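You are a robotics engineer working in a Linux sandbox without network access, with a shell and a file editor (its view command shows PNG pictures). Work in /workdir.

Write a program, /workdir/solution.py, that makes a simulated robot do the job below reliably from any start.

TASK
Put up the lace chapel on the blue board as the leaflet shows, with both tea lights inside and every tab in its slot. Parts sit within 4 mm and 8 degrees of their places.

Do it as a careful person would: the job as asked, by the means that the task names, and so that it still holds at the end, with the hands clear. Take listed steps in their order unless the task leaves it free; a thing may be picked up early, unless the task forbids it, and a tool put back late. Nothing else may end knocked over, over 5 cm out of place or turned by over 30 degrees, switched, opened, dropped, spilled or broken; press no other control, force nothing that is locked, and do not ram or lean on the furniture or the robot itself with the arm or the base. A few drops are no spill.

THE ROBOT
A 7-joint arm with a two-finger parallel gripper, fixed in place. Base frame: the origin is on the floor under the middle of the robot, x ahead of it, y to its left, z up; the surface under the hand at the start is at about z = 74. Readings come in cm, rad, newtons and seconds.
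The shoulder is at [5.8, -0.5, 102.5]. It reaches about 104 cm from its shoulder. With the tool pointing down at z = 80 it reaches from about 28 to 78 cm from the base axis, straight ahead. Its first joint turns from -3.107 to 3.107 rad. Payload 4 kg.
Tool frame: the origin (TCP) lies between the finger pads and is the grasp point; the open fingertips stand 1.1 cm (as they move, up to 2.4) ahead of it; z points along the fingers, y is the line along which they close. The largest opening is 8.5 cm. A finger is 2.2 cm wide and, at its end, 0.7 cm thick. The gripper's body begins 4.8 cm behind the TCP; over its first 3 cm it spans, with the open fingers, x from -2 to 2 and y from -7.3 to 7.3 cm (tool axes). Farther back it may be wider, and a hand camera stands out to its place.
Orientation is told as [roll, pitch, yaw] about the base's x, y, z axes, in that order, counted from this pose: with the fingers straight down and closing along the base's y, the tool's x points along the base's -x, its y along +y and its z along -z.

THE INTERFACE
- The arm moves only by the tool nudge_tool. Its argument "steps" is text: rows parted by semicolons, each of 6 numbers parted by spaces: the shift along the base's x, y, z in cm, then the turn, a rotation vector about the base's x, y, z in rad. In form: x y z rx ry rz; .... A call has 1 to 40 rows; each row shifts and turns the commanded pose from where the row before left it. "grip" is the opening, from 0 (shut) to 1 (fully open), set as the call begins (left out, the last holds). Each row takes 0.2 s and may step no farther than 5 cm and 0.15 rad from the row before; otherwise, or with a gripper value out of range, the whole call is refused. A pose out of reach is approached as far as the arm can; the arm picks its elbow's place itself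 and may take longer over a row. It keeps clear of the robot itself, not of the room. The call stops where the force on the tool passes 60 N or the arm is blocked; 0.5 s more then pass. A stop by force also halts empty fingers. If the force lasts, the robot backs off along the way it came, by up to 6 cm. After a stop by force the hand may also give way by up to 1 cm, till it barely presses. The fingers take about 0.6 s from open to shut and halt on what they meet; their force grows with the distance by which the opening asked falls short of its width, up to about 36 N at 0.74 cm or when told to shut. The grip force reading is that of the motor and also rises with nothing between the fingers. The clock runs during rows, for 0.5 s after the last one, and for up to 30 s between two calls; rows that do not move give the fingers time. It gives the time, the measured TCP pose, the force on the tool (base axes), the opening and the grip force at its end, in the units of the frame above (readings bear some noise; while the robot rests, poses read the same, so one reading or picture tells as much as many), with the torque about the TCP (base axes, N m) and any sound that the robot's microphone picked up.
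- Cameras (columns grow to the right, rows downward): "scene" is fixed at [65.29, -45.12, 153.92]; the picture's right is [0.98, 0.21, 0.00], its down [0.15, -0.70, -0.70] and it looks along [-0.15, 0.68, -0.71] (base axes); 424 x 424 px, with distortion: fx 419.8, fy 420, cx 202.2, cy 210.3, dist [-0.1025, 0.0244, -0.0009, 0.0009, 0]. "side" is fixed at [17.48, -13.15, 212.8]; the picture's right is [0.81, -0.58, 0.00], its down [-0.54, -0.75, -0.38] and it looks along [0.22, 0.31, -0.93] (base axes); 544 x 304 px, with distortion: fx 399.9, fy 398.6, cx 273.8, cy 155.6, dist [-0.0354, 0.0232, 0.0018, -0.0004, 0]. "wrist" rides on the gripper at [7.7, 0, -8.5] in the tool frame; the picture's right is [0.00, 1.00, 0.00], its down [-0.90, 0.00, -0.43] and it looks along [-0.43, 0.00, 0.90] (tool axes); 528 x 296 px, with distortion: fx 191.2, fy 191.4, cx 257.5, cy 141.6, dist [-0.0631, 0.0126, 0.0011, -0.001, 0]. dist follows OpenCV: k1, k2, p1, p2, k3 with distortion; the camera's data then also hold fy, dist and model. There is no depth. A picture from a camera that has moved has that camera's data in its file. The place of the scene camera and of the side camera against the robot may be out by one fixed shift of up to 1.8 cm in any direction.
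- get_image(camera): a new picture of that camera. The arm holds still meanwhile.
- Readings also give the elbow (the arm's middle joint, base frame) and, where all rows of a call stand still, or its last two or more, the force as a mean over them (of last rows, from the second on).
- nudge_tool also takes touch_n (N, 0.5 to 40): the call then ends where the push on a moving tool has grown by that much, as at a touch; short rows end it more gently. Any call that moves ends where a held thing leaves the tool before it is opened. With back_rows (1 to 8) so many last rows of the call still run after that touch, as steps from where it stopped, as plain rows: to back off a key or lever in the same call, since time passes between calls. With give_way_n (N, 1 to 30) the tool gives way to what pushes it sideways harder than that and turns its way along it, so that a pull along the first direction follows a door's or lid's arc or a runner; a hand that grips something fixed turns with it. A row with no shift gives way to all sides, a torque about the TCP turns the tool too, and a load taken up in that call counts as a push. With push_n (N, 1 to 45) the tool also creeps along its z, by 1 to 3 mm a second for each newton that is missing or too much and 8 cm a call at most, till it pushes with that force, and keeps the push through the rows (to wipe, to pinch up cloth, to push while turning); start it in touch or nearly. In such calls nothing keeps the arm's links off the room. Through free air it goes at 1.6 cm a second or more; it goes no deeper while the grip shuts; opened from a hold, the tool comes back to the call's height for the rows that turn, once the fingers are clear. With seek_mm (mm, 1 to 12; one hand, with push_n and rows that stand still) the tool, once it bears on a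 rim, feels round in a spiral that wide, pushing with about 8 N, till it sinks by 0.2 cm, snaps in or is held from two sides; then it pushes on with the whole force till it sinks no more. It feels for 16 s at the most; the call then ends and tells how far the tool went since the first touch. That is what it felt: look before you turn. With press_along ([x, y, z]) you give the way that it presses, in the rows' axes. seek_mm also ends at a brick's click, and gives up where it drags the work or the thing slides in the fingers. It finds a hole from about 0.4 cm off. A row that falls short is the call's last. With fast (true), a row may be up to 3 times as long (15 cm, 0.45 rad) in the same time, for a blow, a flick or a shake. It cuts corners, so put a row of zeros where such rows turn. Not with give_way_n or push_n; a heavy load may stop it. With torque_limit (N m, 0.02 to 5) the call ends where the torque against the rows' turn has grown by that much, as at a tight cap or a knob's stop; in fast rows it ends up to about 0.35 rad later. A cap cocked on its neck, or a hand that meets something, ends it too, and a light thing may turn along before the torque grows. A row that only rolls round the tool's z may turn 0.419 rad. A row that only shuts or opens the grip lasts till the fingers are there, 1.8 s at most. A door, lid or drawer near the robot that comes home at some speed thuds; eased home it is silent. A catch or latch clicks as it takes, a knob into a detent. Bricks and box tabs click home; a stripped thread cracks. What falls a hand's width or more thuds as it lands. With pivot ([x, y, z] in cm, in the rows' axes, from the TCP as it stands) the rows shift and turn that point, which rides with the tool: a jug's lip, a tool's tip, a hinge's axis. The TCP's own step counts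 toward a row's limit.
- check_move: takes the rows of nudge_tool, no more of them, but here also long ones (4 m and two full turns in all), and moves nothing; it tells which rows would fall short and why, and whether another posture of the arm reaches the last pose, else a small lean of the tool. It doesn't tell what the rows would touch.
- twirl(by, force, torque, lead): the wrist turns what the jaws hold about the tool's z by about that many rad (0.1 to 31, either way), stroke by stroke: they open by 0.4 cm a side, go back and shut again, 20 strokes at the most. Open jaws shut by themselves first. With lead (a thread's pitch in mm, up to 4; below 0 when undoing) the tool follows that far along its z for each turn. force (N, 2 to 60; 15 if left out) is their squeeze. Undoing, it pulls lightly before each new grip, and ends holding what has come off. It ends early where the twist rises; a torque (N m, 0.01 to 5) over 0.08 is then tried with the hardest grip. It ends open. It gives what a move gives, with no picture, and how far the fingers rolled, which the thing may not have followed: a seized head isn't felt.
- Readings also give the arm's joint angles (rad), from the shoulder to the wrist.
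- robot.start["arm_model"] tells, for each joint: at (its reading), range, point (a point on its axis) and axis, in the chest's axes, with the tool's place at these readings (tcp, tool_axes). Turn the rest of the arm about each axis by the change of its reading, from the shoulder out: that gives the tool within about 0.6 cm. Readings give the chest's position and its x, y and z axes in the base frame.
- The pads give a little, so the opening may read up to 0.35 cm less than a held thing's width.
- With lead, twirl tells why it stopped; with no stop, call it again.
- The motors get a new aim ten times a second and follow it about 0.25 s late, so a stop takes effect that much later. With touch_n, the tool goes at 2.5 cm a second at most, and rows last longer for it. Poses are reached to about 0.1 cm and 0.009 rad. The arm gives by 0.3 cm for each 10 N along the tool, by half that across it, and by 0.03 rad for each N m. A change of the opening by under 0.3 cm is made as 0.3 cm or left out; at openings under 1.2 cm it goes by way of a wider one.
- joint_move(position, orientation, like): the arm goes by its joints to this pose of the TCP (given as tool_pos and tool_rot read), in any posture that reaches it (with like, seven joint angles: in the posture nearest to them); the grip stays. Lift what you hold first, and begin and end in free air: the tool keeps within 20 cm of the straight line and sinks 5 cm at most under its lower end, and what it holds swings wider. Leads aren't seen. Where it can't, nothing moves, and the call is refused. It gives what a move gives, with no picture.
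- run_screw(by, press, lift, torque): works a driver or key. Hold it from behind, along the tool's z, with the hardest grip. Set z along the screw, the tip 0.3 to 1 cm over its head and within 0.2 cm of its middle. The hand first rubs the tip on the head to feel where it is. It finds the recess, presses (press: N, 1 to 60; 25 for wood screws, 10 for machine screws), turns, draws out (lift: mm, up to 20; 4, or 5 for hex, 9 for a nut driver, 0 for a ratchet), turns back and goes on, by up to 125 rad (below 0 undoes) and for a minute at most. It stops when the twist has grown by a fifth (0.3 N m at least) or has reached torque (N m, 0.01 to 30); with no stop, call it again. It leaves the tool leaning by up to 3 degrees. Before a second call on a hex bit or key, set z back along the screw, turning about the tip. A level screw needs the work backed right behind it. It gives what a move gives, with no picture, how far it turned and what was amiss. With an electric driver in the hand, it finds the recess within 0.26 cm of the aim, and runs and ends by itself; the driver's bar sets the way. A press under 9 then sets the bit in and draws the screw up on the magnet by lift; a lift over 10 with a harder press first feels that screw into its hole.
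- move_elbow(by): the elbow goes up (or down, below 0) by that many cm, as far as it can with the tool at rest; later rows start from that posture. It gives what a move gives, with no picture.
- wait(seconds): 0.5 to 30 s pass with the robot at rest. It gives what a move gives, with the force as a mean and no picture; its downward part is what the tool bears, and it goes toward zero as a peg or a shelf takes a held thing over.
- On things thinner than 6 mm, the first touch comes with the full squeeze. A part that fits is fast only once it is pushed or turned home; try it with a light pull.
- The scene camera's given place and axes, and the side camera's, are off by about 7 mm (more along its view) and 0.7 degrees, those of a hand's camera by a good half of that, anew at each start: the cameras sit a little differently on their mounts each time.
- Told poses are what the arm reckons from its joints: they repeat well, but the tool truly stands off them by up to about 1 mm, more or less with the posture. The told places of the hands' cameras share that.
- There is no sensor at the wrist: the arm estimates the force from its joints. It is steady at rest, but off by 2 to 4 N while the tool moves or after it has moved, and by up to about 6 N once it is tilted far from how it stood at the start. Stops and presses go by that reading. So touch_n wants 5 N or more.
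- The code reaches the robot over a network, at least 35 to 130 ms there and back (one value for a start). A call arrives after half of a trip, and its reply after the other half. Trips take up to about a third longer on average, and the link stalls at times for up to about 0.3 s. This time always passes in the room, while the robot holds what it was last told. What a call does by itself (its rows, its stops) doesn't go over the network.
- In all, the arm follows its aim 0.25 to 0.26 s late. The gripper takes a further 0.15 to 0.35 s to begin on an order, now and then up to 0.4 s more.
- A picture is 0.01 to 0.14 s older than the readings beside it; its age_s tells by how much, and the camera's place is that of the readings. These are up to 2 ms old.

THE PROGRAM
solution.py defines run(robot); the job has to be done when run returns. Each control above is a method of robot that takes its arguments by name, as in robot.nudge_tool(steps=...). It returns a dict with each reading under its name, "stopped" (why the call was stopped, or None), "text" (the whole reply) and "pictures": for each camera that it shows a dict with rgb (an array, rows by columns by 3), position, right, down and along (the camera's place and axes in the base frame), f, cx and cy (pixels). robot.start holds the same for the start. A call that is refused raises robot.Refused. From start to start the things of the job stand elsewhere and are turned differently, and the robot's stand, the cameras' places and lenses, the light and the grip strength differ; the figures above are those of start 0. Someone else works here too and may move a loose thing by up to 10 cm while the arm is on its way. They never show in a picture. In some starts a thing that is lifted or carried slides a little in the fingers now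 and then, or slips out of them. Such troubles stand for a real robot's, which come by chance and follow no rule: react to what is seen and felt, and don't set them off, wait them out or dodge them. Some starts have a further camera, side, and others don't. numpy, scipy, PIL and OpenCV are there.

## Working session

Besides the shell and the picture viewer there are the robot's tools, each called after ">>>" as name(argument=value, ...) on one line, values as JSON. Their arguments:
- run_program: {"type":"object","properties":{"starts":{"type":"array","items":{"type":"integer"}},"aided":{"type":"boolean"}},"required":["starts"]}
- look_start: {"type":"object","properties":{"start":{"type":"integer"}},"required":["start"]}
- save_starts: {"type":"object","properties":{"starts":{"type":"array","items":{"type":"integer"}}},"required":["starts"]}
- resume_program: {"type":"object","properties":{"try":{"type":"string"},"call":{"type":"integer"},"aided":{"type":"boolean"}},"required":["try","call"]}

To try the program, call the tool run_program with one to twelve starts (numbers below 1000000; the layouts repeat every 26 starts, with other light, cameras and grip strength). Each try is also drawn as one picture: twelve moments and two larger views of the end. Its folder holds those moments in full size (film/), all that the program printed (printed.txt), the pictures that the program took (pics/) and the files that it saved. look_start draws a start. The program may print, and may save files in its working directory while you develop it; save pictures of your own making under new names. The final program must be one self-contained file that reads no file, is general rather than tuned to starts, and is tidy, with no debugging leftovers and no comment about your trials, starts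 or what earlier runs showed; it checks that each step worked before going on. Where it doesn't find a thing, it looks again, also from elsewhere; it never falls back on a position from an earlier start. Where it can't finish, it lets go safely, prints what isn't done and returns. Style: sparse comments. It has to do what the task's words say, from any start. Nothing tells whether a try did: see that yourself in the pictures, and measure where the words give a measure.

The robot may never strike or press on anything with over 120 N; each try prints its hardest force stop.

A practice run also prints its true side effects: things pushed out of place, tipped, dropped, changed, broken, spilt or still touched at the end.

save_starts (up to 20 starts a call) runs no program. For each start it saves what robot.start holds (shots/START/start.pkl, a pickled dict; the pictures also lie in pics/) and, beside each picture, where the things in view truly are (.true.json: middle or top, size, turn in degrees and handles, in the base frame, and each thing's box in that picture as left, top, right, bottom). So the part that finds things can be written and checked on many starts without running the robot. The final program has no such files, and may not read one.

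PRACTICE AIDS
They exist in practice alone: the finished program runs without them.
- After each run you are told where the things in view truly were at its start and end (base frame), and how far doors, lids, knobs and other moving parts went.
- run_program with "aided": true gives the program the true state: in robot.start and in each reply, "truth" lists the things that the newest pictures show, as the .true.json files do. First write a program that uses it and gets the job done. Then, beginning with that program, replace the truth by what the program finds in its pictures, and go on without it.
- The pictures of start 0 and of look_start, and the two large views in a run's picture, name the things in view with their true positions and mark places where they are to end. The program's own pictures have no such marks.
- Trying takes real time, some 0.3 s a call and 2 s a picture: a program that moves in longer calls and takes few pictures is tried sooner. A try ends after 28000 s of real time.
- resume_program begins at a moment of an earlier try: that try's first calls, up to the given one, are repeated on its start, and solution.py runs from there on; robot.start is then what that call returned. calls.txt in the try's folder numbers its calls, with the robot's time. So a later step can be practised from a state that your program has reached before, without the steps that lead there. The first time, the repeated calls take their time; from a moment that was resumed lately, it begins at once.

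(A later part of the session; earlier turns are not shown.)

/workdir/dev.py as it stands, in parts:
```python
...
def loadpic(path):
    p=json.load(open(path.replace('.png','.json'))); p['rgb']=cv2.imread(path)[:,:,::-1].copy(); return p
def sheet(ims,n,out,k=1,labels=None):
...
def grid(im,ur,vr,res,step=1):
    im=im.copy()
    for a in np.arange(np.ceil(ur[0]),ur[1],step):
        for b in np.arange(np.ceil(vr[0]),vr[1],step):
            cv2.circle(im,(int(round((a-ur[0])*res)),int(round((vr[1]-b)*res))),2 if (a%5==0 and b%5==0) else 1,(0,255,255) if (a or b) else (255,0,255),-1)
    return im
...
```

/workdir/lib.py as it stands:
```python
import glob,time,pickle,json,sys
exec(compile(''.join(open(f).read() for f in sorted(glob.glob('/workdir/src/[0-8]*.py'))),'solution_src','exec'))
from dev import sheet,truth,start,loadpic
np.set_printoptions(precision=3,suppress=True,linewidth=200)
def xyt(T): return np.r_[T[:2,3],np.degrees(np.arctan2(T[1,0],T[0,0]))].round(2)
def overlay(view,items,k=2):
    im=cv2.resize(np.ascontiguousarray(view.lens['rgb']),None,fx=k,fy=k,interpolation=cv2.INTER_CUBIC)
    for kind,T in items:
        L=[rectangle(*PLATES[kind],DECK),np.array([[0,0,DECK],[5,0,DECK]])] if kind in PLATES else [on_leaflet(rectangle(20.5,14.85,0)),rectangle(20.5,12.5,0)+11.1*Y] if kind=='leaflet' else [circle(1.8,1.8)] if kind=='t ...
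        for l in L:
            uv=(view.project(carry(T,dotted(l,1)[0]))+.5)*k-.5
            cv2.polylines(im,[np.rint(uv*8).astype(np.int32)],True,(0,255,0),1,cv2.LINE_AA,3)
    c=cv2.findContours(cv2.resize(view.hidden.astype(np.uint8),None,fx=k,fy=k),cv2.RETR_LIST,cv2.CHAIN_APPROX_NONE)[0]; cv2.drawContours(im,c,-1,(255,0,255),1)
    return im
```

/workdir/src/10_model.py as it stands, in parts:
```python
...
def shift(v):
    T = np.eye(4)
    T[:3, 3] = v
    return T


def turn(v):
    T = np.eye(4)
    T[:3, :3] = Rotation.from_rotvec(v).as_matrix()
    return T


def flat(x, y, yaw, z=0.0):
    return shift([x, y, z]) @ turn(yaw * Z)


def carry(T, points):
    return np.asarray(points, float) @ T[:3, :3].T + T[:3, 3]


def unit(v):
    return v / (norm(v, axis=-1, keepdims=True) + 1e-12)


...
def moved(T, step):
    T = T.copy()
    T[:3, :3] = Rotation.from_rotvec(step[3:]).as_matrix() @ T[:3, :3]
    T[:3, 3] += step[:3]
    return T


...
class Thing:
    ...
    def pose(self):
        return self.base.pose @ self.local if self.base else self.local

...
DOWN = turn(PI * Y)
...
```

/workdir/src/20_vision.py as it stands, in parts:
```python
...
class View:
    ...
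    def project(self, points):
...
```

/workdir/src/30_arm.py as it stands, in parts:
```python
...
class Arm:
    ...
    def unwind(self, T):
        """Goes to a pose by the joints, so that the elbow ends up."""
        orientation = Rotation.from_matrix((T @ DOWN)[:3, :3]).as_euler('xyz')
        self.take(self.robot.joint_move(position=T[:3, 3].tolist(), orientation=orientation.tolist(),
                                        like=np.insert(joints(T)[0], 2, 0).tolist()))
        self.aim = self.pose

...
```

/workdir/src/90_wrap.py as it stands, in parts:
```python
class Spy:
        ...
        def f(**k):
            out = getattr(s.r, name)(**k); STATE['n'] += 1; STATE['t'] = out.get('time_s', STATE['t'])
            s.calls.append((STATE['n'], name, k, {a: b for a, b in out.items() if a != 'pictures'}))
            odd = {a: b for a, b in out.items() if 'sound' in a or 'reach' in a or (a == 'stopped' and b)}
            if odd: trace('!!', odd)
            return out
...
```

View /workdir/runs/013_start4/film.png

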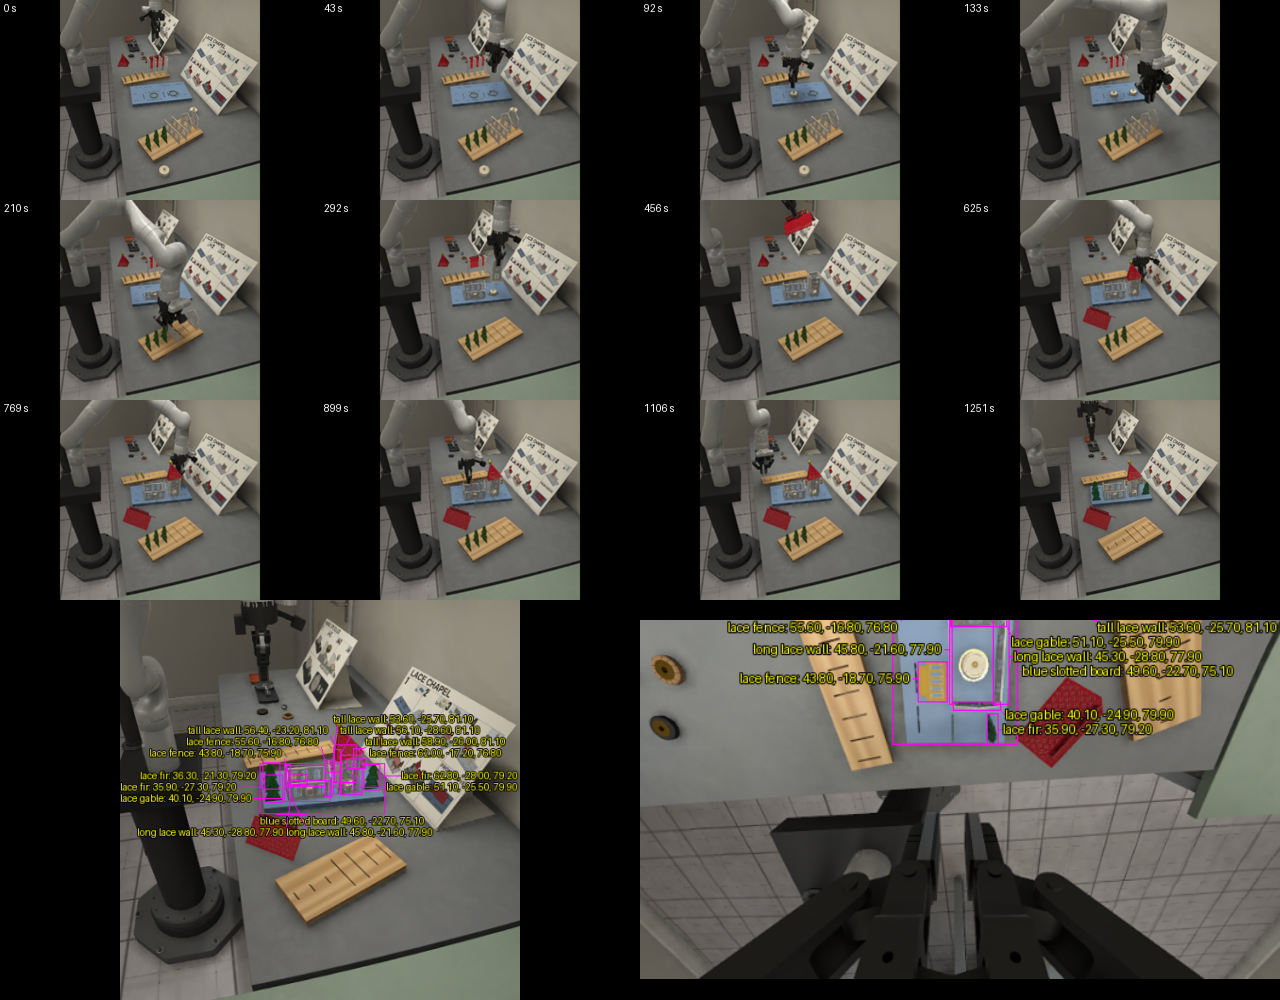

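```bash
cd /workdir; grep -v -e '   h ' -e snap -e 'go over' -e 'plan cost' -e sight -e elbow runs/013_start4/log.txt | cut -c1-150 | sed -n '8,200p'
```

```text
  16   32.2 !! {'out of reach, approached as far as the arm can': 'row 1'}
  19   38.6 !! {'out of reach, approached as far as the arm can': 'row 1'}
  28   47.9 !! {'out of reach, approached as far as the arm can': 'row 1'}
  31   50.9 !! {'out of reach, approached as far as the arm can': 'row 1'}
  34   55.2 !! {'out of reach, approached as far as the arm can': 'row 1'}
  35   55.2 mount [ 0.1752  0.3241  0.7886 -0.0019 -0.0025  0.0003] [ 49.75 -22.66 176.72] error 0.007 8
  35   55.2 == tea light [ 62.15 -41.     3.44] to [3.9 2.8 0. ] grasp [ 0.  -0.   2.8] lean 0
  43   71.8 gripped 3.48 [ 0.017 -0.017  0.07   0.001  0.001  0.003] [ 0.1 -2.6 -1.3] q [-0.56, 1.222, 0.265, 0.649, -0.26, 1.293, 0.002]
  57   87.5 SET tea light left 0.02
  61   91.8 == tea light [ 39.15 -69.57   1.15] to [-6.8  2.8  0. ] grasp [-0.1  0.3  3. ] lean 15
  63   97.3 !! {'out of reach, approached as far as the arm can': 'row 1'}
  69  104.2 gripped 3.48 [ 0.047  0.048 -0.037 -0.003  0.001 -0.003] [0.1 0.8 0.6] q [-1.021, 1.204, 0.33, 0.738, -0.354, 0.974, 0.105]
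  83  121.1 SET tea light left -0.03
  87  125.7 == gable [ 53.42 -52.37 110.03] to [-1.6  2.8 90. ] grasp [0.1 0.  9.6] lean 8
  89  131.1 !! {'out of reach, approached as far as the arm can': 'row 1'}
  91  132.9    other [ 46.34 -54.94  20.03] 14.999999999997497
  93  134.4    other [ 46.31 -54.95  20.04] 14.999999999997497
  96  139.6 gripped 0.23 [ 0.033 -0.065  0.047  0.004 -0.001 -0.005] [ 1.4 -0.1  0.2] q [-0.696, 1.063, 0.356, 0.791, -0.284, 1.206, -0.283]
 101  146.6 !! {'out of reach, approached as far as the arm can': 'row 1'}
 116  161.3 TRY gable 0 0 toolside -1 left 0.14
 120  165.8 == long wall [ 49.88 -53.64 110.04] to [3.9 6.4 0. ] grasp [-0.   0.   6.5] lean 0
 122  169.1    other [ 46.34 -54.99  19.98] 25.999999999993786
 127  175.6 gripped 0.23 [-0.005  0.064  0.006  0.003  0.004  0.001] [ 0.6 -1.  -0.5] q [-0.853, 1.166, 0.122, 0.627, -0.113, 1.356, -0.293]
 146  195.5 TRY long wall 0 0 toolside 1 left 0.05
 150  199.7 == long wall [ 46.3  -54.95 110.02] to [  3.9  -0.8 180. ] grasp [3.  0.  5.1] lean 0
 152  204.3    other [ 46.3  -54.99  19.93] 41.999999999990244
 157  211.3 gripped 0.23 [ 0.01  -0.035 -0.004 -0.001 -0.004 -0.002] [ 0.  -1.4  1. ] q [-0.869, 1.049, 0.154, 0.944, -0.148, 1.154, -0.22]
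 177  232.9 TRY long wall 0 0 toolside -1 left 0.02
 181  237.1 == gable [ 57.03 -51.08 109.92] to [  9.4   2.8 -90. ] grasp [0.1 0.  8.9] lean 8
 185  242.2    other [ 46.28 -54.94  19.89] 56.99999999998679
 188  247.6 gripped 0.23 [ 0.021 -0.002 -0.013  0.001 -0.002  0.002] [ 0.6 -1.4 -0.6] q [-0.719, 1.108, 0.15, 0.688, -0.086, 1.23, -0.419]
 193  255.4 !! {'out of reach, approached as far as the arm can': 'row 1'}
 209  270.9 TRY gable 0 0 toolside 1 left -0.02
 213  275.3 == tall wall [51.01 -3.57 96.95] to [-6.8  5.6  0. ] grasp [-0.   0.  12.2] lean 0
 215  278.8    other [45.36 -4.22  7.15] 13.999999999996499
 220  285.2 gripped 0.23 [-0.015  0.007 -0.004  0.004 -0.001  0.007] [-0.9 -0.2 -0.3] q [-0.003, 0.538, 0.117, 1.761, -0.084, 0.848, -1.279]
 240  306.4 TRY tall wall 0 0 toolside 1 left 0.00
 244  311.5 == tall wall [47.23 -4.03 97.13] to [-9.6  2.8 90. ] grasp [-0.   0.  11.5] lean 0
 251  322.9 gripped 0.23 [-0.001  0.017  0.006  0.002  0.    -0.001] [ 0.2  1.1 -2.3] q [-0.019, 0.483, 0.115, 1.894, -0.079, 0.768, -1.267]
 271  345.8 TRY tall wall 0 0 toolside -1 left -0.01
 275  350.3 == tall wall [58.54 -2.59 97.22] to [ -4.    2.8 -90. ] grasp [-0.   0.  13.6] lean 0
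 282  359.4 gripped 0.23 [-0.036  0.001 -0.044 -0.    -0.     0.002] [-0.3 -2.5  0. ] q [0.033, 0.66, 0.143, 1.47, -0.103, 1.019, -1.311]
 302  380.8 TRY tall wall 0 0 toolside 1 left 0.04
 306  385.4 == tall wall [54.76 -3.06 97.19] to [ -6.8   0.  180. ] grasp [-0.   0.  11.5] lean 0
 308  387.9    other [45.36 -4.21  7.19] 35.99999999998591
 313  395.5 gripped 0.23 [-0.018  0.025  0.006 -0.002 -0.    -0.006] [-0.9 -0.5  1.7] q [0.024, 0.616, 0.136, 1.635, -0.099, 0.894, -1.3]
 332  417.7 TRY tall wall 0 0 toolside -1 left 0.08
 336  422.1 == roof [56.32 14.87 11.39] to [3.9 2.8 0. ] grasp [ 0.  -0.   7.5] lean 0
 343  432.4 gripped 0.23 [-0.036 -0.024 -0.054 -0.     0.002 -0.003] [-0.1 -0.5 -1.8] q [0.183, 0.768, -0.171, 1.529, 0.155, 0.86, -0.215]
 348  439.6    other [ 38.47 -22.04 176.68] 0.9999999999998825
 350  443.4    other [ 37.1   -9.98 -93.48] 0.0
 356  451.6    other [ 38.47 -22.03 176.66] 0.9999999999998825
 358  455.5    other [ 36.8  -10.04 -93.48] 0.0
 364  463.4    other [ 38.52 -22.04 176.63] 0.9999999999998825
 366  467.3    other [ 36.43  -9.39 106.  ] 0.0
 372  475.9    other [ 43.79 -22.33 176.68] 0.0
 374  480.5    other [ 36.79 -10.35 -93.48] 0.0
 378  486.7 !! {'out of reach, approached as far as the arm can': 'row 1'}
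 379  486.7 TROUBLE the board does not show from above [ 33.42 -29.95 -47.07] 117.14
 381  488.6 == roof [56.33 14.94 11.4 ] to [3.9 2.8 0. ] grasp [ 0.  -0.   7.5] lean 0
 383  493.4    other [ 44.99  12.94 -57.96] 0.0
 385  498.4    other [48.33  6.28 20.63] 0.0
 387  500.6    other [ 43.99  19.28 -69.42] 0.0
 389  504.3    other [47.33  3.94 -7.54] 0.0
 389  504.3 TROUBLE the roof is not to be seen [46.48 -2.42 -3.47] 117.23
 391  505.8 == spire [33.46 19.63 71.41] to [-6.8  2.8  0. ] grasp [ 0.  -0.   8.7] lean 0
 393  510.9 !! {'out of reach, approached as far as the arm can': 'row 1'}
 397  514.7    other [33.53 19.71 70.28] 14.999999999995838
 400  520.1 gripped 1.48 [ 0.013  0.073  0.252  0.001 -0.001 -0.003] [-0.2  0.4  5.7] q [0.454, 0.442, -0.216, 2.159, 0.176, 0.555, 0.031]
 409  532.7 !! {'stopped': "stopped in row 8: the force on the tool changed by as much as was asked; the commanded pose now lies on the row's line, as
 414  536.6 SET spire left 0.96
 418  541.0 == fence [32.16 -5.91 97.22] to [-12.   -6.2 180. ] grasp [-0.8  0.   4.1] lean 0
 420  546.0 !! {'out of reach, approached as far as the arm can': 'row 1'}
 427  554.1 gripped 0.23 [-0.073 -0.001 -0.024  0.     0.    -0.   ] [-0.1 -1.2 -0.9] q [-0.124, 0.469, 0.171, 2.421, -0.295, 0.267, -0.885]
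 441  570.7 TRY fence 0 0 toolside -1 left 1.17
 447  575.8 TRY fence 0 0.07 toolside -1 left 1.14
 453  580.7 TRY fence 0 -0.07 toolside -1 left 1.16
 459  585.6 TRY fence 0 0.14 toolside -1 left 1.16
 465  590.6 TRY fence 0 -0.14 toolside -1 left 1.16
 473  598.2 TRY fence 0 0 toolside -1 left 1.15
 479  603.2 TRY fence 0 0.07 toolside -1 left 1.16
 485  608.1 TRY fence 0 -0.07 toolside -1 left 1.16
 491  613.0 TRY fence 0 0.14 toolside -1 left 1.17
 497  618.0 TRY fence 0 -0.14 toolside -1 left 1.16
 505  624.1 TRY fence 0.3 0 toolside -1 left 1.13
 511  629.1 TRY fence 0.3 0.07 toolside -1 left 1.13
 517  634.1 TRY fence 0.3 -0.07 toolside -1 left 1.14
 523  639.1 TRY fence 0.3 0.14 toolside -1 left 1.14
 529  644.0 TRY fence 0.3 -0.14 toolside -1 left 1.13
 537  650.0 TRY fence -0.3 0 toolside -1 left 1.14
 543  655.0 TRY fence -0.3 0.07 toolside -1 left 1.14
 549  659.9 TRY fence -0.3 -0.07 toolside -1 left 1.13
 555  664.9 TRY fence -0.3 0.14 toolside -1 left 1.13
 561  669.9 TRY fence -0.3 -0.14 toolside -1 left 1.12
 569  675.9 TRY fence 0.6 0 toolside -1 left 1.13
 575  680.8 TRY fence 0.6 0.07 toolside -1 left 1.14
 581  685.7 TRY fence 0.6 -0.07 toolside -1 left 1.13
 587  690.8 TRY fence 0.6 0.14 toolside -1 left 1.15
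 593  695.7 TRY fence 0.6 -0.14 toolside -1 left 1.12
 601  701.7 TRY fence -0.6 0 toolside -1 left 1.14
 607  706.6 TRY fence -0.6 0.07 toolside -1 left 1.13
 613  711.5 TRY fence -0.6 -0.07 toolside -1 left 1.12
 619  716.4 TRY fence -0.6 0.14 toolside -1 left 1.13
 625  721.4 TRY fence -0.6 -0.14 toolside -1 left 1.06
 626  722.4 TROUBLE the fence does not go into its slot [ 62.63 -17.21  -5.59] 79.92
 628  724.1 == fence [35.86 -5.46 97.12] to [-12.   -6.2 180. ] grasp [-0.   0.   4.1] lean 0
 630  730.3 !! {'out of reach, approached as far as the arm can': 'row 1'}
 636  736.9 gripped 0.23 [-0.043  0.064  0.056 -0.007 -0.001 -0.006] [ 1.6 -0.5 -1.4] q [-0.009, 0.501, 0.222, 2.323, -0.304, 0.339, -0.962]
 643  748.7 !! {'stopped': "stopped in row 14: the force on the tool changed by as much as was asked; the commanded pose now lies on the row's line, a
 650  754.2 SLID 0.93
 655  757.5 TRY fence 0 0 toolside -1 left 1.73
 659  760.8 TRY fence 0 0.07 toolside -1 left 1.72
 662  763.1 TRY fence 0 -0.07 toolside -1 left 1.73
 666  766.3 TRY fence 0 0.14 toolside -1 left 1.72
 670  769.4 TRY fence 0 -0.14 toolside -1 left 1.74
 676  773.5 TRY fence 0 0 toolside -1 left 1.71
 680  776.7 TRY fence 0 0.07 toolside -1 left 1.71
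 684  779.9 TRY fence 0 -0.07 toolside -1 left 1.71
 688  783.0 TRY fence 0 0.14 toolside -1 left 1.71
 691  785.4 TRY fence 0 -0.14 toolside -1 left 1.73
 697  789.6 TRY fence 0.3 0 toolside -1 left 1.71
 701  792.7 TRY fence 0.3 0.07 toolside -1 left 1.71
 705  795.9 TRY fence 0.3 -0.07 toolside -1 left 1.72
 709  799.0 TRY fence 0.3 0.14 toolside -1 left 1.72
 712  801.4 TRY fence 0.3 -0.14 toolside -1 left 1.74
 718  805.6 TRY fence -0.3 0 toolside -1 left 1.73
 722  808.7 TRY fence -0.3 0.07 toolside -1 left 1.73
 726  811.9 TRY fence -0.3 -0.07 toolside -1 left 1.73
 730  815.0 TRY fence -0.3 0.14 toolside -1 left 1.73
 734  818.2 TRY fence -0.3 -0.14 toolside -1 left 1.74
 739  821.6 TRY fence 0.6 0 toolside -1 left 1.71
 743  824.8 TRY fence 0.6 0.07 toolside -1 left 1.70
 747  828.0 TRY fence 0.6 -0.07 toolside -1 left 1.70
 751  831.1 TRY fence 0.6 0.14 toolside -1 left 1.70
 755  834.3 TRY fence 0.6 -0.14 toolside -1 left 1.71
 761  838.5 TRY fence -0.6 0 toolside -1 left 1.72
 765  841.7 TRY fence -0.6 0.07 toolside -1 left 1.71
 769  844.9 TRY fence -0.6 -0.07 toolside -1 left 1.72
 773  848.0 TRY fence -0.6 0.14 toolside -1 left 1.72
 777  851.2 TRY fence -0.6 -0.14 toolside -1 left 1.72
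 778  852.0 TROUBLE the fence does not go into its slot [ 61.76 -17.08  -4.85] 81.29
 780  853.9 == fence [39.56 -4.99 97.04] to [  5.6  -6.2 180. ] grasp [-0.   0.   4.1] lean 0
 782  860.1 !! {'out of reach, approached as far as the arm can': 'row 1'}
 788  867.1 gripped 0.23 [-0.038  0.018  0.006 -0.002 -0.003  0.002] [-0.5 -0.5 -2.3] q [0.035, 0.543, 0.248, 2.215, -0.318, 0.414, -0.979]
 797  879.9    other [ 37.64 -22.03 176.46] 0.0
 803  884.8 TRY fence 0 0 toolside -1 left 0.93
 810  890.6 TRY fence 0 0.07 toolside -1 left 0.94
 816  895.5 TRY fence 0 -0.07 toolside -1 left 1.09
 822  900.4 TRY fence 0 0.14 toolside -1 left 1.11
 828  905.4 TRY fence 0 -0.14 toolside -1 left 1.11
 831  907.2    other [ 37.72 -21.99 176.33] 0.0
 837  912.1 TRY fence 0 0 toolside -1 left 0.93
 844  917.8 TRY fence 0 0.07 toolside -1 left 0.89
 850  924.3 TRY fence 0 -0.07 toolside -1 left 1.11
 857  930.1 TRY fence 0 0.14 toolside -1 left 0.93
 863  935.0 TRY fence 0 -0.14 toolside -1 left 1.10
 866  936.8    other [ 37.61 -21.85 176.11] 0.0
 871  941.1 TRY fence 0.3 0 toolside -1 left 1.10
 877  946.0 TRY fence 0.3 0.07 toolside -1 left 1.10
 883  951.0 TRY fence 0.3 -0.07 toolside -1 left 1.09
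 889  955.9 TRY fence 0.3 0.14 toolside -1 left 1.09
 895  961.0 TRY fence 0.3 -0.14 toolside -1 left 1.08
 898  962.8    other [ 37.69 -21.88 176.24] 0.0
 903  967.0 TRY fence -0.3 0 toolside -1 left 1.10
 910  972.7 TRY fence -0.3 0.07 toolside -1 left 0.93
 916  977.6 TRY fence -0.3 -0.07 toolside -1 left 1.07
 923  983.3 TRY fence -0.3 0.14 toolside -1 left 0.92
 929  988.2 TRY fence -0.3 -0.14 toolside -1 left 1.07
 932  990.0    other [ 37.73 -21.87 176.26] 0.0
 937  994.2 TRY fence 0.6 0 toolside -1 left 1.08
 943  999.2 TRY fence 0.6 0.07 toolside -1 left 1.06
 949 1004.2 TRY fence 0.6 -0.07 toolside -1 left 1.06
 955 1009.2 TRY fence 0.6 0.14 toolside -1 left 1.06
 961 1014.1 TRY fence 0.6 -0.14 toolside -1 left 1.07
 964 1015.9    other [ 37.83 -21.77 175.77] 0.0
 969 1020.1 TRY fence -0.6 0 toolside -1 left 1.05
 975 1025.0 TRY fence -0.6 0.07 toolside -1 left 1.05
 981 1030.0 TRY fence -0.6 -0.07 toolside -1 left 1.05
 988 1035.7 TRY fence -0.6 0.14 toolside -1 left 1.02
 994 1040.6 TRY fence -0.6 -0.14 toolside -1 left 1.06
 995 1041.6 TROUBLE the fence does not go into its slot [ 43.94 -16.29  -3.82] 80.06
 997 1043.3 == fence [43.25 -4.51 96.91] to [ -5.6  -6.2 180. ] grasp [1.9 0.  4.3] lean 15
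 999 1050.8 !! {'out of reach, approached as far as the arm can': 'row 1'}
1005 1057.3 gripped 0.23 [ 0.001  0.002  0.024 -0.002 -0.003 -0.001] [-1.5 -0.5 -0.4] q [0.463, 0.618, 0.438, 2.142, 0.038, 0.419, -1.585]
1014 1071.0    other [ 49.69 -22.61 175.85] 0.0
1025 1079.8 TRY fence 0 0 toolside -1 left -0.01
1029 1084.3 == fence [35.67 -5.43 96.92] to [ 12.   -6.2 180. ] grasp [-0.   0.   4.1] lean 0
1031 1090.6 !! {'out of reach, approached as far as the arm can': 'row 1'}
1037 1097.3 gripped 0.0 [-0.029 -0.024  0.016  0.002  0.     0.003] [ 0.  -0.4 -1.9] q [-0.047, 0.501, 0.185, 2.323, -0.272, 0.339, -0.981]
1038 1099.1 TROUBLE the fingers did not get the fence [ 35.63  -5.49 -82.88] 78.67
1040 1100.4 == fence [31.89 -5.93 96.94] to [ 12.   -6.2 180. ] grasp [-0.1  0.   4.2] lean 8
1042 1104.3 !! {'out of reach, approached as far as the arm can': 'row 1'}
1048 1111.2 gripped 0.0 [-0.021  0.02  -0.007  0.     0.    -0.   ] [-1.  -0.8  0.3] q [-0.223, 0.487, 0.188, 2.386, -0.545, 0.396, -0.541]
```

```bash
cd /workdir && cat > sm.py <<'E'
import sys,re,glob
def summary(d,full=True):
    out=[];cur=''
    for l in open(d+'/log.txt'):
        l=l.rstrip(); n=l[:4].strip(); t=l[12:]
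        if t.startswith('=='):
            out.append(cur); m=re.match(r'== (.*?) \[.*?\] to (\[.*?\]) grasp (\[.*?\]) lean (.*)',t)
            cur=f"{n} {m[1]} {' '.join(m[2].split())} g{' '.join(m[3].split())} L{m[4]}:" if m else n+' '+t
        elif t.startswith('TRY'):
            m=re.match(r'TRY [a-z ]+ (\S+) (\S+) .*left (\S+)',t); cur+=f' ({m[1]},{m[2]})={m[3]}' if cur.count('=')<7 or float(m[3])<.5 else '.'
        elif t.startswith('!!'):
            if 'as was asked' in t and 'sound' not in t: cur+=' touch@'+n
            elif "'row 1'" not in t: cur+=f' [{n} '+t[:110]+']'
        elif t[:2].isupper() or t.startswith('mount'): cur+=f' [{n} '+' '.join(t.split())[:100]+']'
    out.append(cur); return out
for a in sys.argv[1:]:
    for d in sorted(glob.glob(f'runs/{a}')):
        print('#',d); print('\n'.join(summary(d)))
E
python3 sm.py 013_start2; grep elbow runs/013_start4/log.txt | head -12; awk '$1>=418 && $1<=441' runs/013_start4/log.txt | cut -c1-150
```

```text
# runs/013_start2
 [35 mount [ 0.306 0.0556 0.316 -0.004 0.0004 -0.0007] [ 61.28 10.5 -122.77] error 0.006 8]
35 tea light [3.9 2.8 0. ] g[-0.3 0.1 3. ] L15: [57 SET tea light left 0.00]
61 tea light [-6.8 2.8 0. ] g[-0.8 0. 3. ] L37:
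65 tea light [-6.8 2.8 0. ] g[-0.8 0. 3. ] L37:
69 tea light [-6.8 2.8 0. ] g[-0.8 0. 3. ] L37:
73 tea light [-6.8 2.8 0. ] g[-0.8 0. 3. ] L37:
77 tea light [-6.8 2.8 0. ] g[-0.8 0. 3. ] L37:
81 tea light [-6.8 2.8 0. ] g[-0.8 0. 3. ] L37:
85 gable [-1.6 2.8 90. ] g[1.4 0. 8.8] L23: (0,0)=0.09
118 long wall [ 3.9 -0.8 180. ] g[3. 0. 5.8] L0: (0,0)=0.13
149 gable [ 9.4 2.8 -90. ] g[0.3 0. 8.9] L15: (0,0)=0.01
181 long wall [3.9 6.4 0. ] g[0.1 0. 6.5] L8: (0,0)=-0.04
212 tall wall [-9.6 2.8 90. ] g[-0. 0. 12.2] L0: (0,0)=0.36 (0,0.07)=0.35 (0,-0.07)=1.50 (0,0.14)=1.49 (0,-0.14)=1.49 (0,0)=0.33 (0,0.07)=1.49 (0,-0.07)=0.33...................... [390 TROUBLE the tall wall does not go into its slot [ 68.16 17.16 -32.81] 88.22]
392 tall wall [-6.8 5.6 0. ] g[-0. 0. 12.2] L0: (0,0)=0.02
423 tall wall [ -4. 2.8 -90. ] g[-0. 0. 13.6] L0: (0,0)=0.01
454 tall wall [-9.6 2.8 90. ] g[-0. 0. 11.5] L0: (0,0)=1.39 (0,0.07)=1.37 (0,-0.07)=1.40 (0,0.14)=1.38 (0,-0.14)=1.38 (0,0)=1.38 (0,0.07)=1.38....................... [631 TROUBLE the tall wall does not go into its slot [ 68.16 17.2 -32.98] 87.55]
633 tall wall [-9.6 2.8 90. ] g[-0. 0. 11.5] L0: [642 TROUBLE the fingers did not get the tall wall [ 41.06 32.48 -45.58] 86.09]
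644 tall wall [ -6.8 0. 180. ] g[-0. 0. 11.5] L0: [652 TROUBLE the fingers did not get the tall wall [ 46.4 37.89 -45.53] 86.1]
654 roof [3.9 2.8 0. ] g[ 0. -0. 7.5] L0: [688 TROUBLE the board does not show from above [40.91 20.56 30.8 ] 117.2]
690 roof [3.9 2.8 0. ] g[ 0. -0. 7.5] L0: [700 TROUBLE the roof is not to be seen [38.93 23.71 36.19] 117.25]
702 spire [-6.8 2.8 0. ] g[-0.1 0.1 8.7] L8:
705 spire [-6.8 2.8 0. ] g[-0.1 0.1 8.7] L8: touch@721 [725 SET spire left 1.15]
729 fence [-12. -6.2 180. ] g[-0.1 0. 4.2] L8: [756 TROUBLE the board does not show from above [56.79 9.45 10.81] 117.79]
758 fence [ 5.6 -6.2 180. ] g[-0. 0. 4.1] L0: (0,0)=0.01
790 fence [ -5.6 -6.2 180. ] g[-2.3 0. 4.2] L38: touch@796 [796 TROUBLE the hand met something on its way to the fence [ 39.75 28.19 -45.3 ] 79.14]
798 fence [ 12. -6.2 180. ] g[-0. 0. 4.1] L0: (0,0)=1.00 (0,0.07)=0.02
836 fence [ -5.6 -6.2 180. ] g[-2.3 0. 4.2] L38: (0,0)=0.82 (0,0.07)=0.88 (0,-0.07)=1.05 (0,0.14)=1.03 (0,-0.14)=1.02 (0,0)=0.83 (0,0.07)=0.82......... (-0.3,0.07)=-0.13
992 fence [-12. -6.2 180. ] g[-0.1 0. 4.2] L8: [1000 TROUBLE the fingers did not get the fence [ 30.17 21.54 -45.7 ] 78.72]
1002 fir [-13.4 4.5 0. ] g[-0. 0. 9.1] L0: touch@1016 [1020 SLID 5.50] (0,0)=1.23 (0,0.07)=1.20 (0,-0.07)=1.23 (0,0.14)=1.20 (0,-0.14)=1.23 (0,0)=1.22 (0,0.07)=1.21............. (0.6,0)=-0.48
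1166 fir [13.4 5.5 0. ] g[-0. 0. 7.7] L0: (0,0)=1.01 (0,0.07)=1.14 (0,-0.07)=-0.00
1211 fir [ 13.4 -0.5 180. ] g[-0. 0. 7.7] L0: (0,0)=0.02
  16   32.2 elbow [-0.281, 0.51, 0.323, 1.412, -0.164, 1.244, 0.14] [-0.028  0.018  0.03  -0.001 -0.002 -0.001]
  19   38.6 elbow [-0.23, 0.675, 0.398, 1.611, -0.312, 0.922, -1.833] [ 0.097 -0.012 -0.016  0.004  0.     0.001]
  28   47.9 elbow [-0.757, 0.483, -0.302, 1.761, 0.176, 0.925, 0.332] [-0.001  0.004 -0.008 -0.001  0.002 -0.004]
  31   50.9 elbow [-0.639, 0.675, -0.264, 1.595, 0.206, 0.899, 0.834] [-0.037 -0.002  0.002  0.002 -0.001  0.001]
  34   55.2 elbow [-0.613, 0.665, -0.227, 1.611, 0.18, 0.888, 1.95] [ 0.046  0.001 -0.034 -0.     0.002 -0.001]
  63   97.3 elbow [-1.049, 1.094, 0.363, 0.487, -0.339, 1.328, 0.066] [-0.009 -0.027  0.018  0.002 -0.     0.005]
  89  131.1 elbow [-0.709, 1.002, 0.375, 0.63, -0.271, 1.415, -0.297] [ 0.016  0.005 -0.022 -0.004  0.002  0.003]
 101  146.6 elbow [-0.281, 0.518, 0.269, 1.333, -0.023, 1.251, -1.115] [ 0.014 -0.068  0.008  0.003 -0.001 -0.006]
 193  255.4 elbow [-0.332, 0.305, 0.29, 1.808, 0.033, 0.976, -1.04] [ 0.026 -0.03  -0.014  0.     0.003 -0.001]
 378  486.7 elbow [-0.426, -0.229, 0.304, 1.824, 0.145, 0.927, -0.131] [ 0.022 -0.012 -0.057 -0.001  0.001  0.004]
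 393  510.9 elbow [0.393, 0.253, -0.272, 2.033, 0.089, 0.867, 0.14] [ 0.031  0.031  0.032  0.    -0.     0.   ]
 420  546.0 elbow [0.054, 0.093, 0.33, 2.234, -0.04, 0.817, -1.145] [ 0.054  0.065 -0.052 -0.001 -0.002 -0.001]
 418  541.0 snap released
 418  541.0 plan cost 18.3
 418  541.0 == fence [32.16 -5.91 97.22] to [-12.   -6.2 180. ] grasp [-0.8  0.   4.1] lean 0
 418  541.0 go over z 92.0 room 3.4 strain -0.2
 420  546.0 !! {'out of reach, approached as far as the arm can': 'row 1'}
 420  546.0 elbow [0.054, 0.093, 0.33, 2.234, -0.04, 0.817, -1.145] [ 0.054  0.065 -0.052 -0.001 -0.002 -0.001]
 422  547.5 sight narrow rack best 1.22 kept 1.16 support 42 [45.32 -4.28  7.09] moved [-0.04 -0.03 -0.13]
 424  549.3 sight narrow rack best 0.86 kept 0.76 support 19 [45.29 -4.29  7.12] moved [-0.03 -0.01  0.03]
 427  554.1 gripped 0.23 [-0.073 -0.001 -0.024  0.     0.    -0.   ] [-0.1 -1.2 -0.9] q [-0.124, 0.469, 0.171, 2.421, -0.295, 0.267, -0.885]
 428  554.1 snap held
 430  555.8 snap lifted
 430  555.8 go over z 92.0 room 4.0 strain -3.3
 432  560.4 sight board best 0.40 kept 0.39 support 24 [ 49.76 -22.68 176.77] moved [0.02 0.02 0.05]
 436  566.6 sight board best 0.37 kept 0.36 support 18 [ 49.94 -22.15 174.57] moved [-0.15 -0.54 -2.2 ]
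 438  568.4    h 1.45 lag 0.01 push 0.9 err [-0.02  0.1 ]
 439  569.1    h 1.25 lag -0.01 push 1.0 err [ 0.   -0.01]
 440  570.0    h 1.05 lag 0.13 push 3.2 err [ 0.03 -0.01]
 441  570.7    h 0.85 lag 0.32 push 7.1 err [ 0.02 -0.01]
 441  570.7 TRY fence 0 0 toolside -1 left 1.17
```

View /workdir/runs/013_start2/film.png

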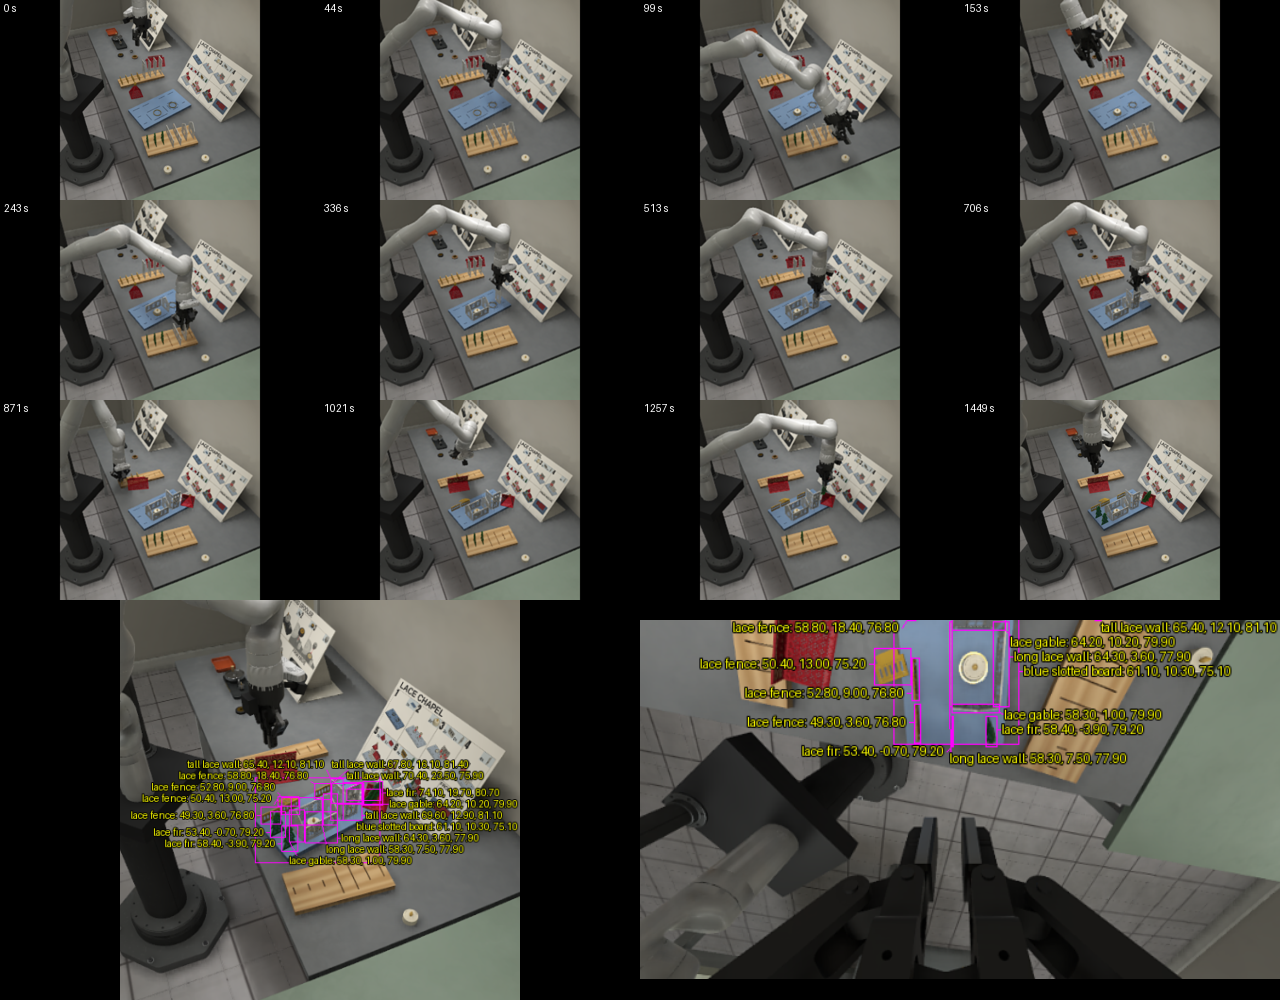

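```bash
cd /workdir && cat > pv.py <<'E'
import sys,glob,pickle
from dev import *
def picfile(d,n):
    calls=[l.split() for l in open(d+'/calls.txt')]
    imgs=[int(c[0]) for c in calls if c[-1]=='get_image']
    files=sorted([f for f in glob.glob(d+'/pics/*.png') if '/000_' not in f],key=lambda f:int(f.split('/')[-1].split('_')[0]))
    return dict(zip(imgs,files)).get(n),len(imgs),len(files)
if __name__=='__main__':
    d='runs/'+sys.argv[1]; ns=list(map(int,sys.argv[2].split(','))); k=float(sys.argv[3]) if len(sys.argv)>3 else 1
    print(picfile(d,ns[0]))
    sheet([loadpic(picfile(d,n)[0])['rgb'] for n in ns],int(3/k+.5) if k<2 else 1,'v/a.png',k,ns)
E
rm -f v/a.png; ls runs/013_start4/pics | wc -l; python3 pv.py 013_start4 344,348,401,403,405,418,432,436,797; ls runs/013_start4/pics | tail -5
```

```text
388
('runs/013_start4/pics/385_wrist.png', 191, 191)
921_wrist.png
954_wrist.json
954_wrist.png
988_wrist.json
988_wrist.png
```

View /workdir/v/a.png

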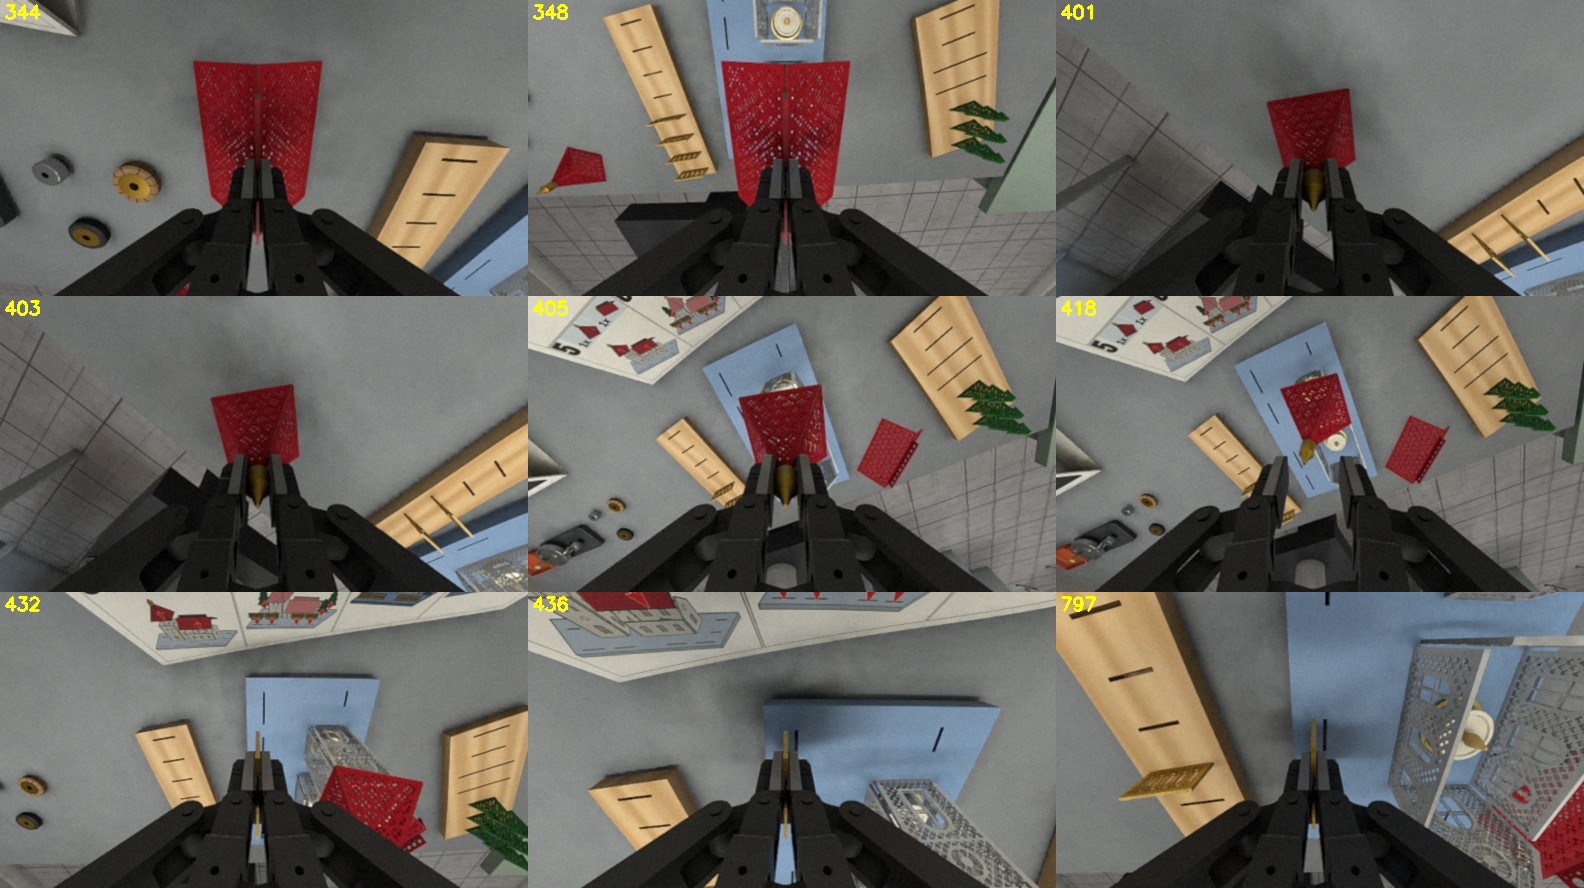

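```bash
cd /workdir && awk '($1>=790 && $1<=798)||($1>=836 && $1<=866)||($1>=700&&$1<=706)||($1>=61&&$1<=65)' runs/013_start2/log.txt | cut -c1-170; cat > t3.py <<'E'
from lib import *
for n,name,k,o in pickle.load(open(f'runs/013_start2/calls.pkl','rb')):
    if 793<=n<=798 or 840<=n<=845:
        if name!='get_image': print(n,name,o['time_s'],np.array(o['tool_pos']),o['force'],o['moment'],o['grip_width'])
E
python3 t3.py;rm -f v/a.png; python3 pv.py 013_start2 63,704,707,797,714,716
```

```text
  61   94.2 snap released
  61   94.2 plan cost 2.8
  61   94.2 == tea light [ 93.35 -12.6   -3.44] to [-6.8  2.8  0. ] grasp [-0.8  0.   3. ] lean 37
  61   94.2 go over z 92.0 room 4.0 strain -2.2
  63   98.6 sight tea light best 0.37 kept 0.33 support 16 [ 93.42 -12.6   -3.44] moved [0.07 0.01 0.  ]
  63   98.6 go over z 117.6 room 4.0 strain -0.0
  65  104.0 sight tea light best 0.99 kept 0.98 support 16 [ 93.31 -12.61  -3.44] moved [-0.04 -0.01  0.  ]
  65  104.0 plan cost 2.8
  65  104.0 == tea light [ 93.31 -12.61  -3.44] to [-6.8  2.8  0. ] grasp [-0.8  0.   3. ] lean 37
  65  104.0 go over z 92.0 room 4.0 strain -2.2
 700  823.1 sight roof best 0.03 kept 0.00 support 0 [40.94 51.69 34.02] moved [0. 0. 0.]
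 700  823.1    other [ 32.94  39.69 110.58] 0.0
 700  823.1 TROUBLE the roof is not to be seen [38.93 23.71 36.19] 117.25
 701  823.1 snap trouble
 702  824.7 plan cost 0.3
 702  824.7 == spire [42.81 16.84 39.93] to [-6.8  2.8  0. ] grasp [-0.1  0.1  8.7] lean 8
 702  824.7 go over z 92.0 room 4.0 strain -3.8
 705  829.4 sight spire best 0.91 kept 0.20 support 0 [42.3  16.42 45.56] moved [-0.66  0.    5.63]
 705  829.4    other [43.61 15.13 45.01] 19.99999999999445
 705  829.4 plan cost 0.3
 705  829.4 == spire [43.61 15.13 45.01] to [-6.8  2.8  0. ] grasp [-0.1  0.1  8.7] lean 8
 705  829.4 go over z 92.0 room 4.0 strain -3.8
 790  956.7 snap released
 790  956.7 plan cost 6.7
 790  956.7 == fence [ 38.27  29.77 134.67] to [ -5.6  -6.2 180. ] grasp [-2.3  0.   4.2] lean 38
 790  956.7 go over z 94.0 room 4.0 strain -12.2
 792  962.0 sight narrow rack best 0.78 kept 0.74 support 34 [39.6  31.06 44.62] moved [-0.04 -0.02 -0.05]
 794  964.3 sight narrow rack best 0.42 kept 0.23 support 20 [39.6  31.03 44.67] moved [-0.03 -0.02  0.05]
 794  964.3    other [39.6  31.03 44.67] 19.99999999999865
 796  967.9 !! {'stopped': "stopped in row 2: the force on the tool changed by as much as was asked; the commanded pose now lies on the row's line, as far along as the to
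 796  967.9 TROUBLE the hand met something on its way to the fence [ 39.75  28.19 -45.3 ] 79.14
 797  967.9 snap trouble
 798  969.3 plan cost 6.7
 798  969.3 == fence [ 32.84  24.35 134.67] to [ 12.   -6.2 180. ] grasp [-0.   0.   4.1] lean 0
 798  969.3 go over z 94.0 room 4.0 strain -3.9
 836 1015.2 snap released
 836 1015.2 plan cost 6.2
 836 1015.2 == fence [ 38.23  29.7  134.67] to [ -5.6  -6.2 180. ] grasp [-2.3  0.   4.2] lean 38
 836 1015.2 go over z 94.0 room 4.0 strain -11.3
 838 1020.6 sight narrow rack best 0.85 kept 0.82 support 42 [39.56 31.   44.66] moved [-0.04 -0.   -0.01]
 840 1022.8 sight narrow rack best 0.41 kept 0.32 support 21 [39.51 30.99 44.62] moved [-0.04  0.02 -0.04]
 843 1027.7 gripped 0.24 [-0.007  0.114  0.164 -0.005 -0.007 -0.004] [-1.2  1.5  5.5] q [0.26, 0.862, -0.07, 1.702, -0.628, 0.998, -0.648]
 844 1027.7 snap held
 846 1029.5 snap lifted
 846 1029.5 go over z 98.0 room 2.9 strain -3.6
 848 1035.0 sight board best 0.30 kept 0.27 support 10 [  61.15   10.39 -122.93] moved [ 0.04 -0.06 -0.14]
 848 1035.0 go over z 117.6 room 4.0 strain -8.7
 850 1041.7 sight board best 0.61 kept 0.59 support 26 [  61.18   10.4  -122.71] moved [ 0.02 -0.04  0.07]
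 850 1041.7 go over z 92.0 room 3.8 strain -3.6
 852 1047.9 sight board best 0.31 kept 0.31 support 10 [  61.15   10.43 -122.92] moved [-0.01 -0.04 -0.21]
 856 1053.9 sight board best 0.27 kept 0.16 support 0 [  61.18   10.41 -122.71] moved [0.   0.03 0.2 ]
 856 1053.9    other [  57.72    4.78 -121.89] 3.9999999999995306
 858 1055.8    h 1.45 lag -0.04 push 0.3 err [-0.96  0.05]
 859 1056.7    h 1.25 lag -0.02 push 0.0 err [-0.7  0. ]
 860 1057.5    h 1.05 lag -0.01 push 0.8 err [-0.66 -0.1 ]
 861 1058.4    h 0.85 lag 0.01 push 1.6 err [-0.51  0.02]
 862 1059.2    h 0.65 lag 0.17 push 4.2 err [-0.47  0.  ]
 863 1060.0    h 0.45 lag 0.37 push 8.3 err [-0.48 -0.02]
 863 1060.0 TRY fence 0 0 toolside 1 left 0.82
 866 1063.0    h 1.45 lag 0.03 push 0.6 err [-0.89 -0.07]
793 nudge_tool 964.3 [39.84 28.15 82.61] [0.3, 0.6, 0.3] [-0.05, 0.25, 0.11] 1.27
795 nudge_tool 965.4 [39.86 28.04 82.61] [0.4, 0.6, -0.1] [-0.01, 0.29, 0.03] 1.27
796 nudge_tool 967.9 [39.75 28.19 79.14] [-0.2, 1.6, 3.2] [-0.34, 0.07, -0.19] 1.27
798 nudge_tool 969.3 [39.76 28.18 79.14] [-0.3, 1.4, 2.9] [-0.31, 0.08, -0.17] 1.27
841 nudge_tool 1023.9 [39.83 28.01 82.62] [0.8, 0.1, 0.5] [-0.12, 0.23, -0.01] 1.27
842 nudge_tool 1026.1 [39.75 28.2  79.09] [-2.0, 1.0, 6.5] [-0.3, -0.06, -0.21] 1.32
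843 nudge_tool 1027.7 [39.75 28.15 78.99] [-1.2, 1.5, 5.5] [-0.35, 0.01, 0.04] 0.24
845 nudge_tool 1029.5 [39.74 28.06 81.31] [0.9, -0.2, -1.4] [0.11, 0.41, -0.3] 0.24
('runs/013_start2/pics/077_wrist.png', 206, 206)Traceback (most recent call last):
  File "/workdir/pv.py", line 11, in <module>
    sheet([loadpic(picfile(d,n)[0])['rgb'] for n in ns],int(3/k+.5) if k<2 else 1,'v/a.png',k,ns)
           ~~~~~~~^^^^^^^^^^^^^^^^^
  File "/workdir/dev.py", line 24, in loadpic
    p=json.load(open(path.replace('.png','.json'))); p['rgb']=cv2.imread(path)[:,:,::-1].copy(); return p
                     ^^^^^^^^^^^^
AttributeError: 'NoneType' object has no attribute 'replace'
```

```bash
cd /workdir && cat >> lib.py <<'E'
from pv import picfile
def P(r): return shift(r['tool_pos']) @ turn(Rotation.from_euler('xyz', r['tool_rot']).as_rotvec()) @ DOWN
def getview(run,n,mount=None):
    d='runs/'+run; calls=pickle.load(open(d+'/calls.pkl','rb'))
    op=[o['grip_width'] for m,_,_,o in calls if m<=n and 'grip_width' in o][-1]
    if mount is None:
        l=[l for l in open(d+'/log.txt') if ' mount ' in l][-1]; mount=moved(np.eye(4),np.array(l.split('[')[1].split(']')[0].split(),float))
    return View(loadpic(picfile(d,n)[0]),op,mount)
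def orthov(view,o,u,v,ur,vr,res):
    a,b=np.meshgrid(np.arange(ur[0],ur[1],1/res),np.arange(vr[1],vr[0],-1/res))
    uv=view.project(np.array(o)+a[...,None]*np.array(u)+b[...,None]*np.array(v)).astype(np.float32)
    from dev import grid
    return grid(cv2.remap(view.lens['rgb'],uv[...,0],uv[...,1],cv2.INTER_CUBIC),ur,vr,res)
def imagecalls(run): return [int(l.split()[0]) for l in open(f'runs/{run}/calls.txt') if 'get_image' in l]
E
cat > t3.py <<'E'
from lib import *
run='013_start4'; ims=[];lab=[]
B=flat(49.75,-22.66,np.radians(176.72),74); S=carry(B,[-6.8,2.8,0])
sc=[]
for n in imagecalls(run):
    p=json.load(open(picfile('runs/'+run,n)[0].replace('.png','.json')))
    o=np.array([33.53,19.71,74]) if n<398 else S if n>417 else None
    if o is None: continue
    c=o+(7 if n<398 else 17)*Z; d=c-np.array(p['position']); l=np.array([p['right'],p['down'],p['along']])@d
    if l[2]>0 and abs(l[0]/l[2])<1.3 and abs(l[1]/l[2])<.6: sc.append((norm(d[:2])/norm(d)**2,n,o))
for grp in ([s for s in sc if s[1]<398],[s for s in sc if s[1]>398]):
  for s,n,o in sorted(grp,key=lambda t:-t[0])[:9:3]:
    v=getview(run,n); d=unit((o-v.pose[:3,3])*[1,1,0]); ims.append(orthov(v,o,np.cross(d,Z),Z,(-6,6),(-2,12) if n<398 else (11,25),36)); lab.append(n)
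sheet(ims,3,'v/a.png',1,lab)
E
rm -f v/a.png; python3 t3.py
```

```text
(no output)
```

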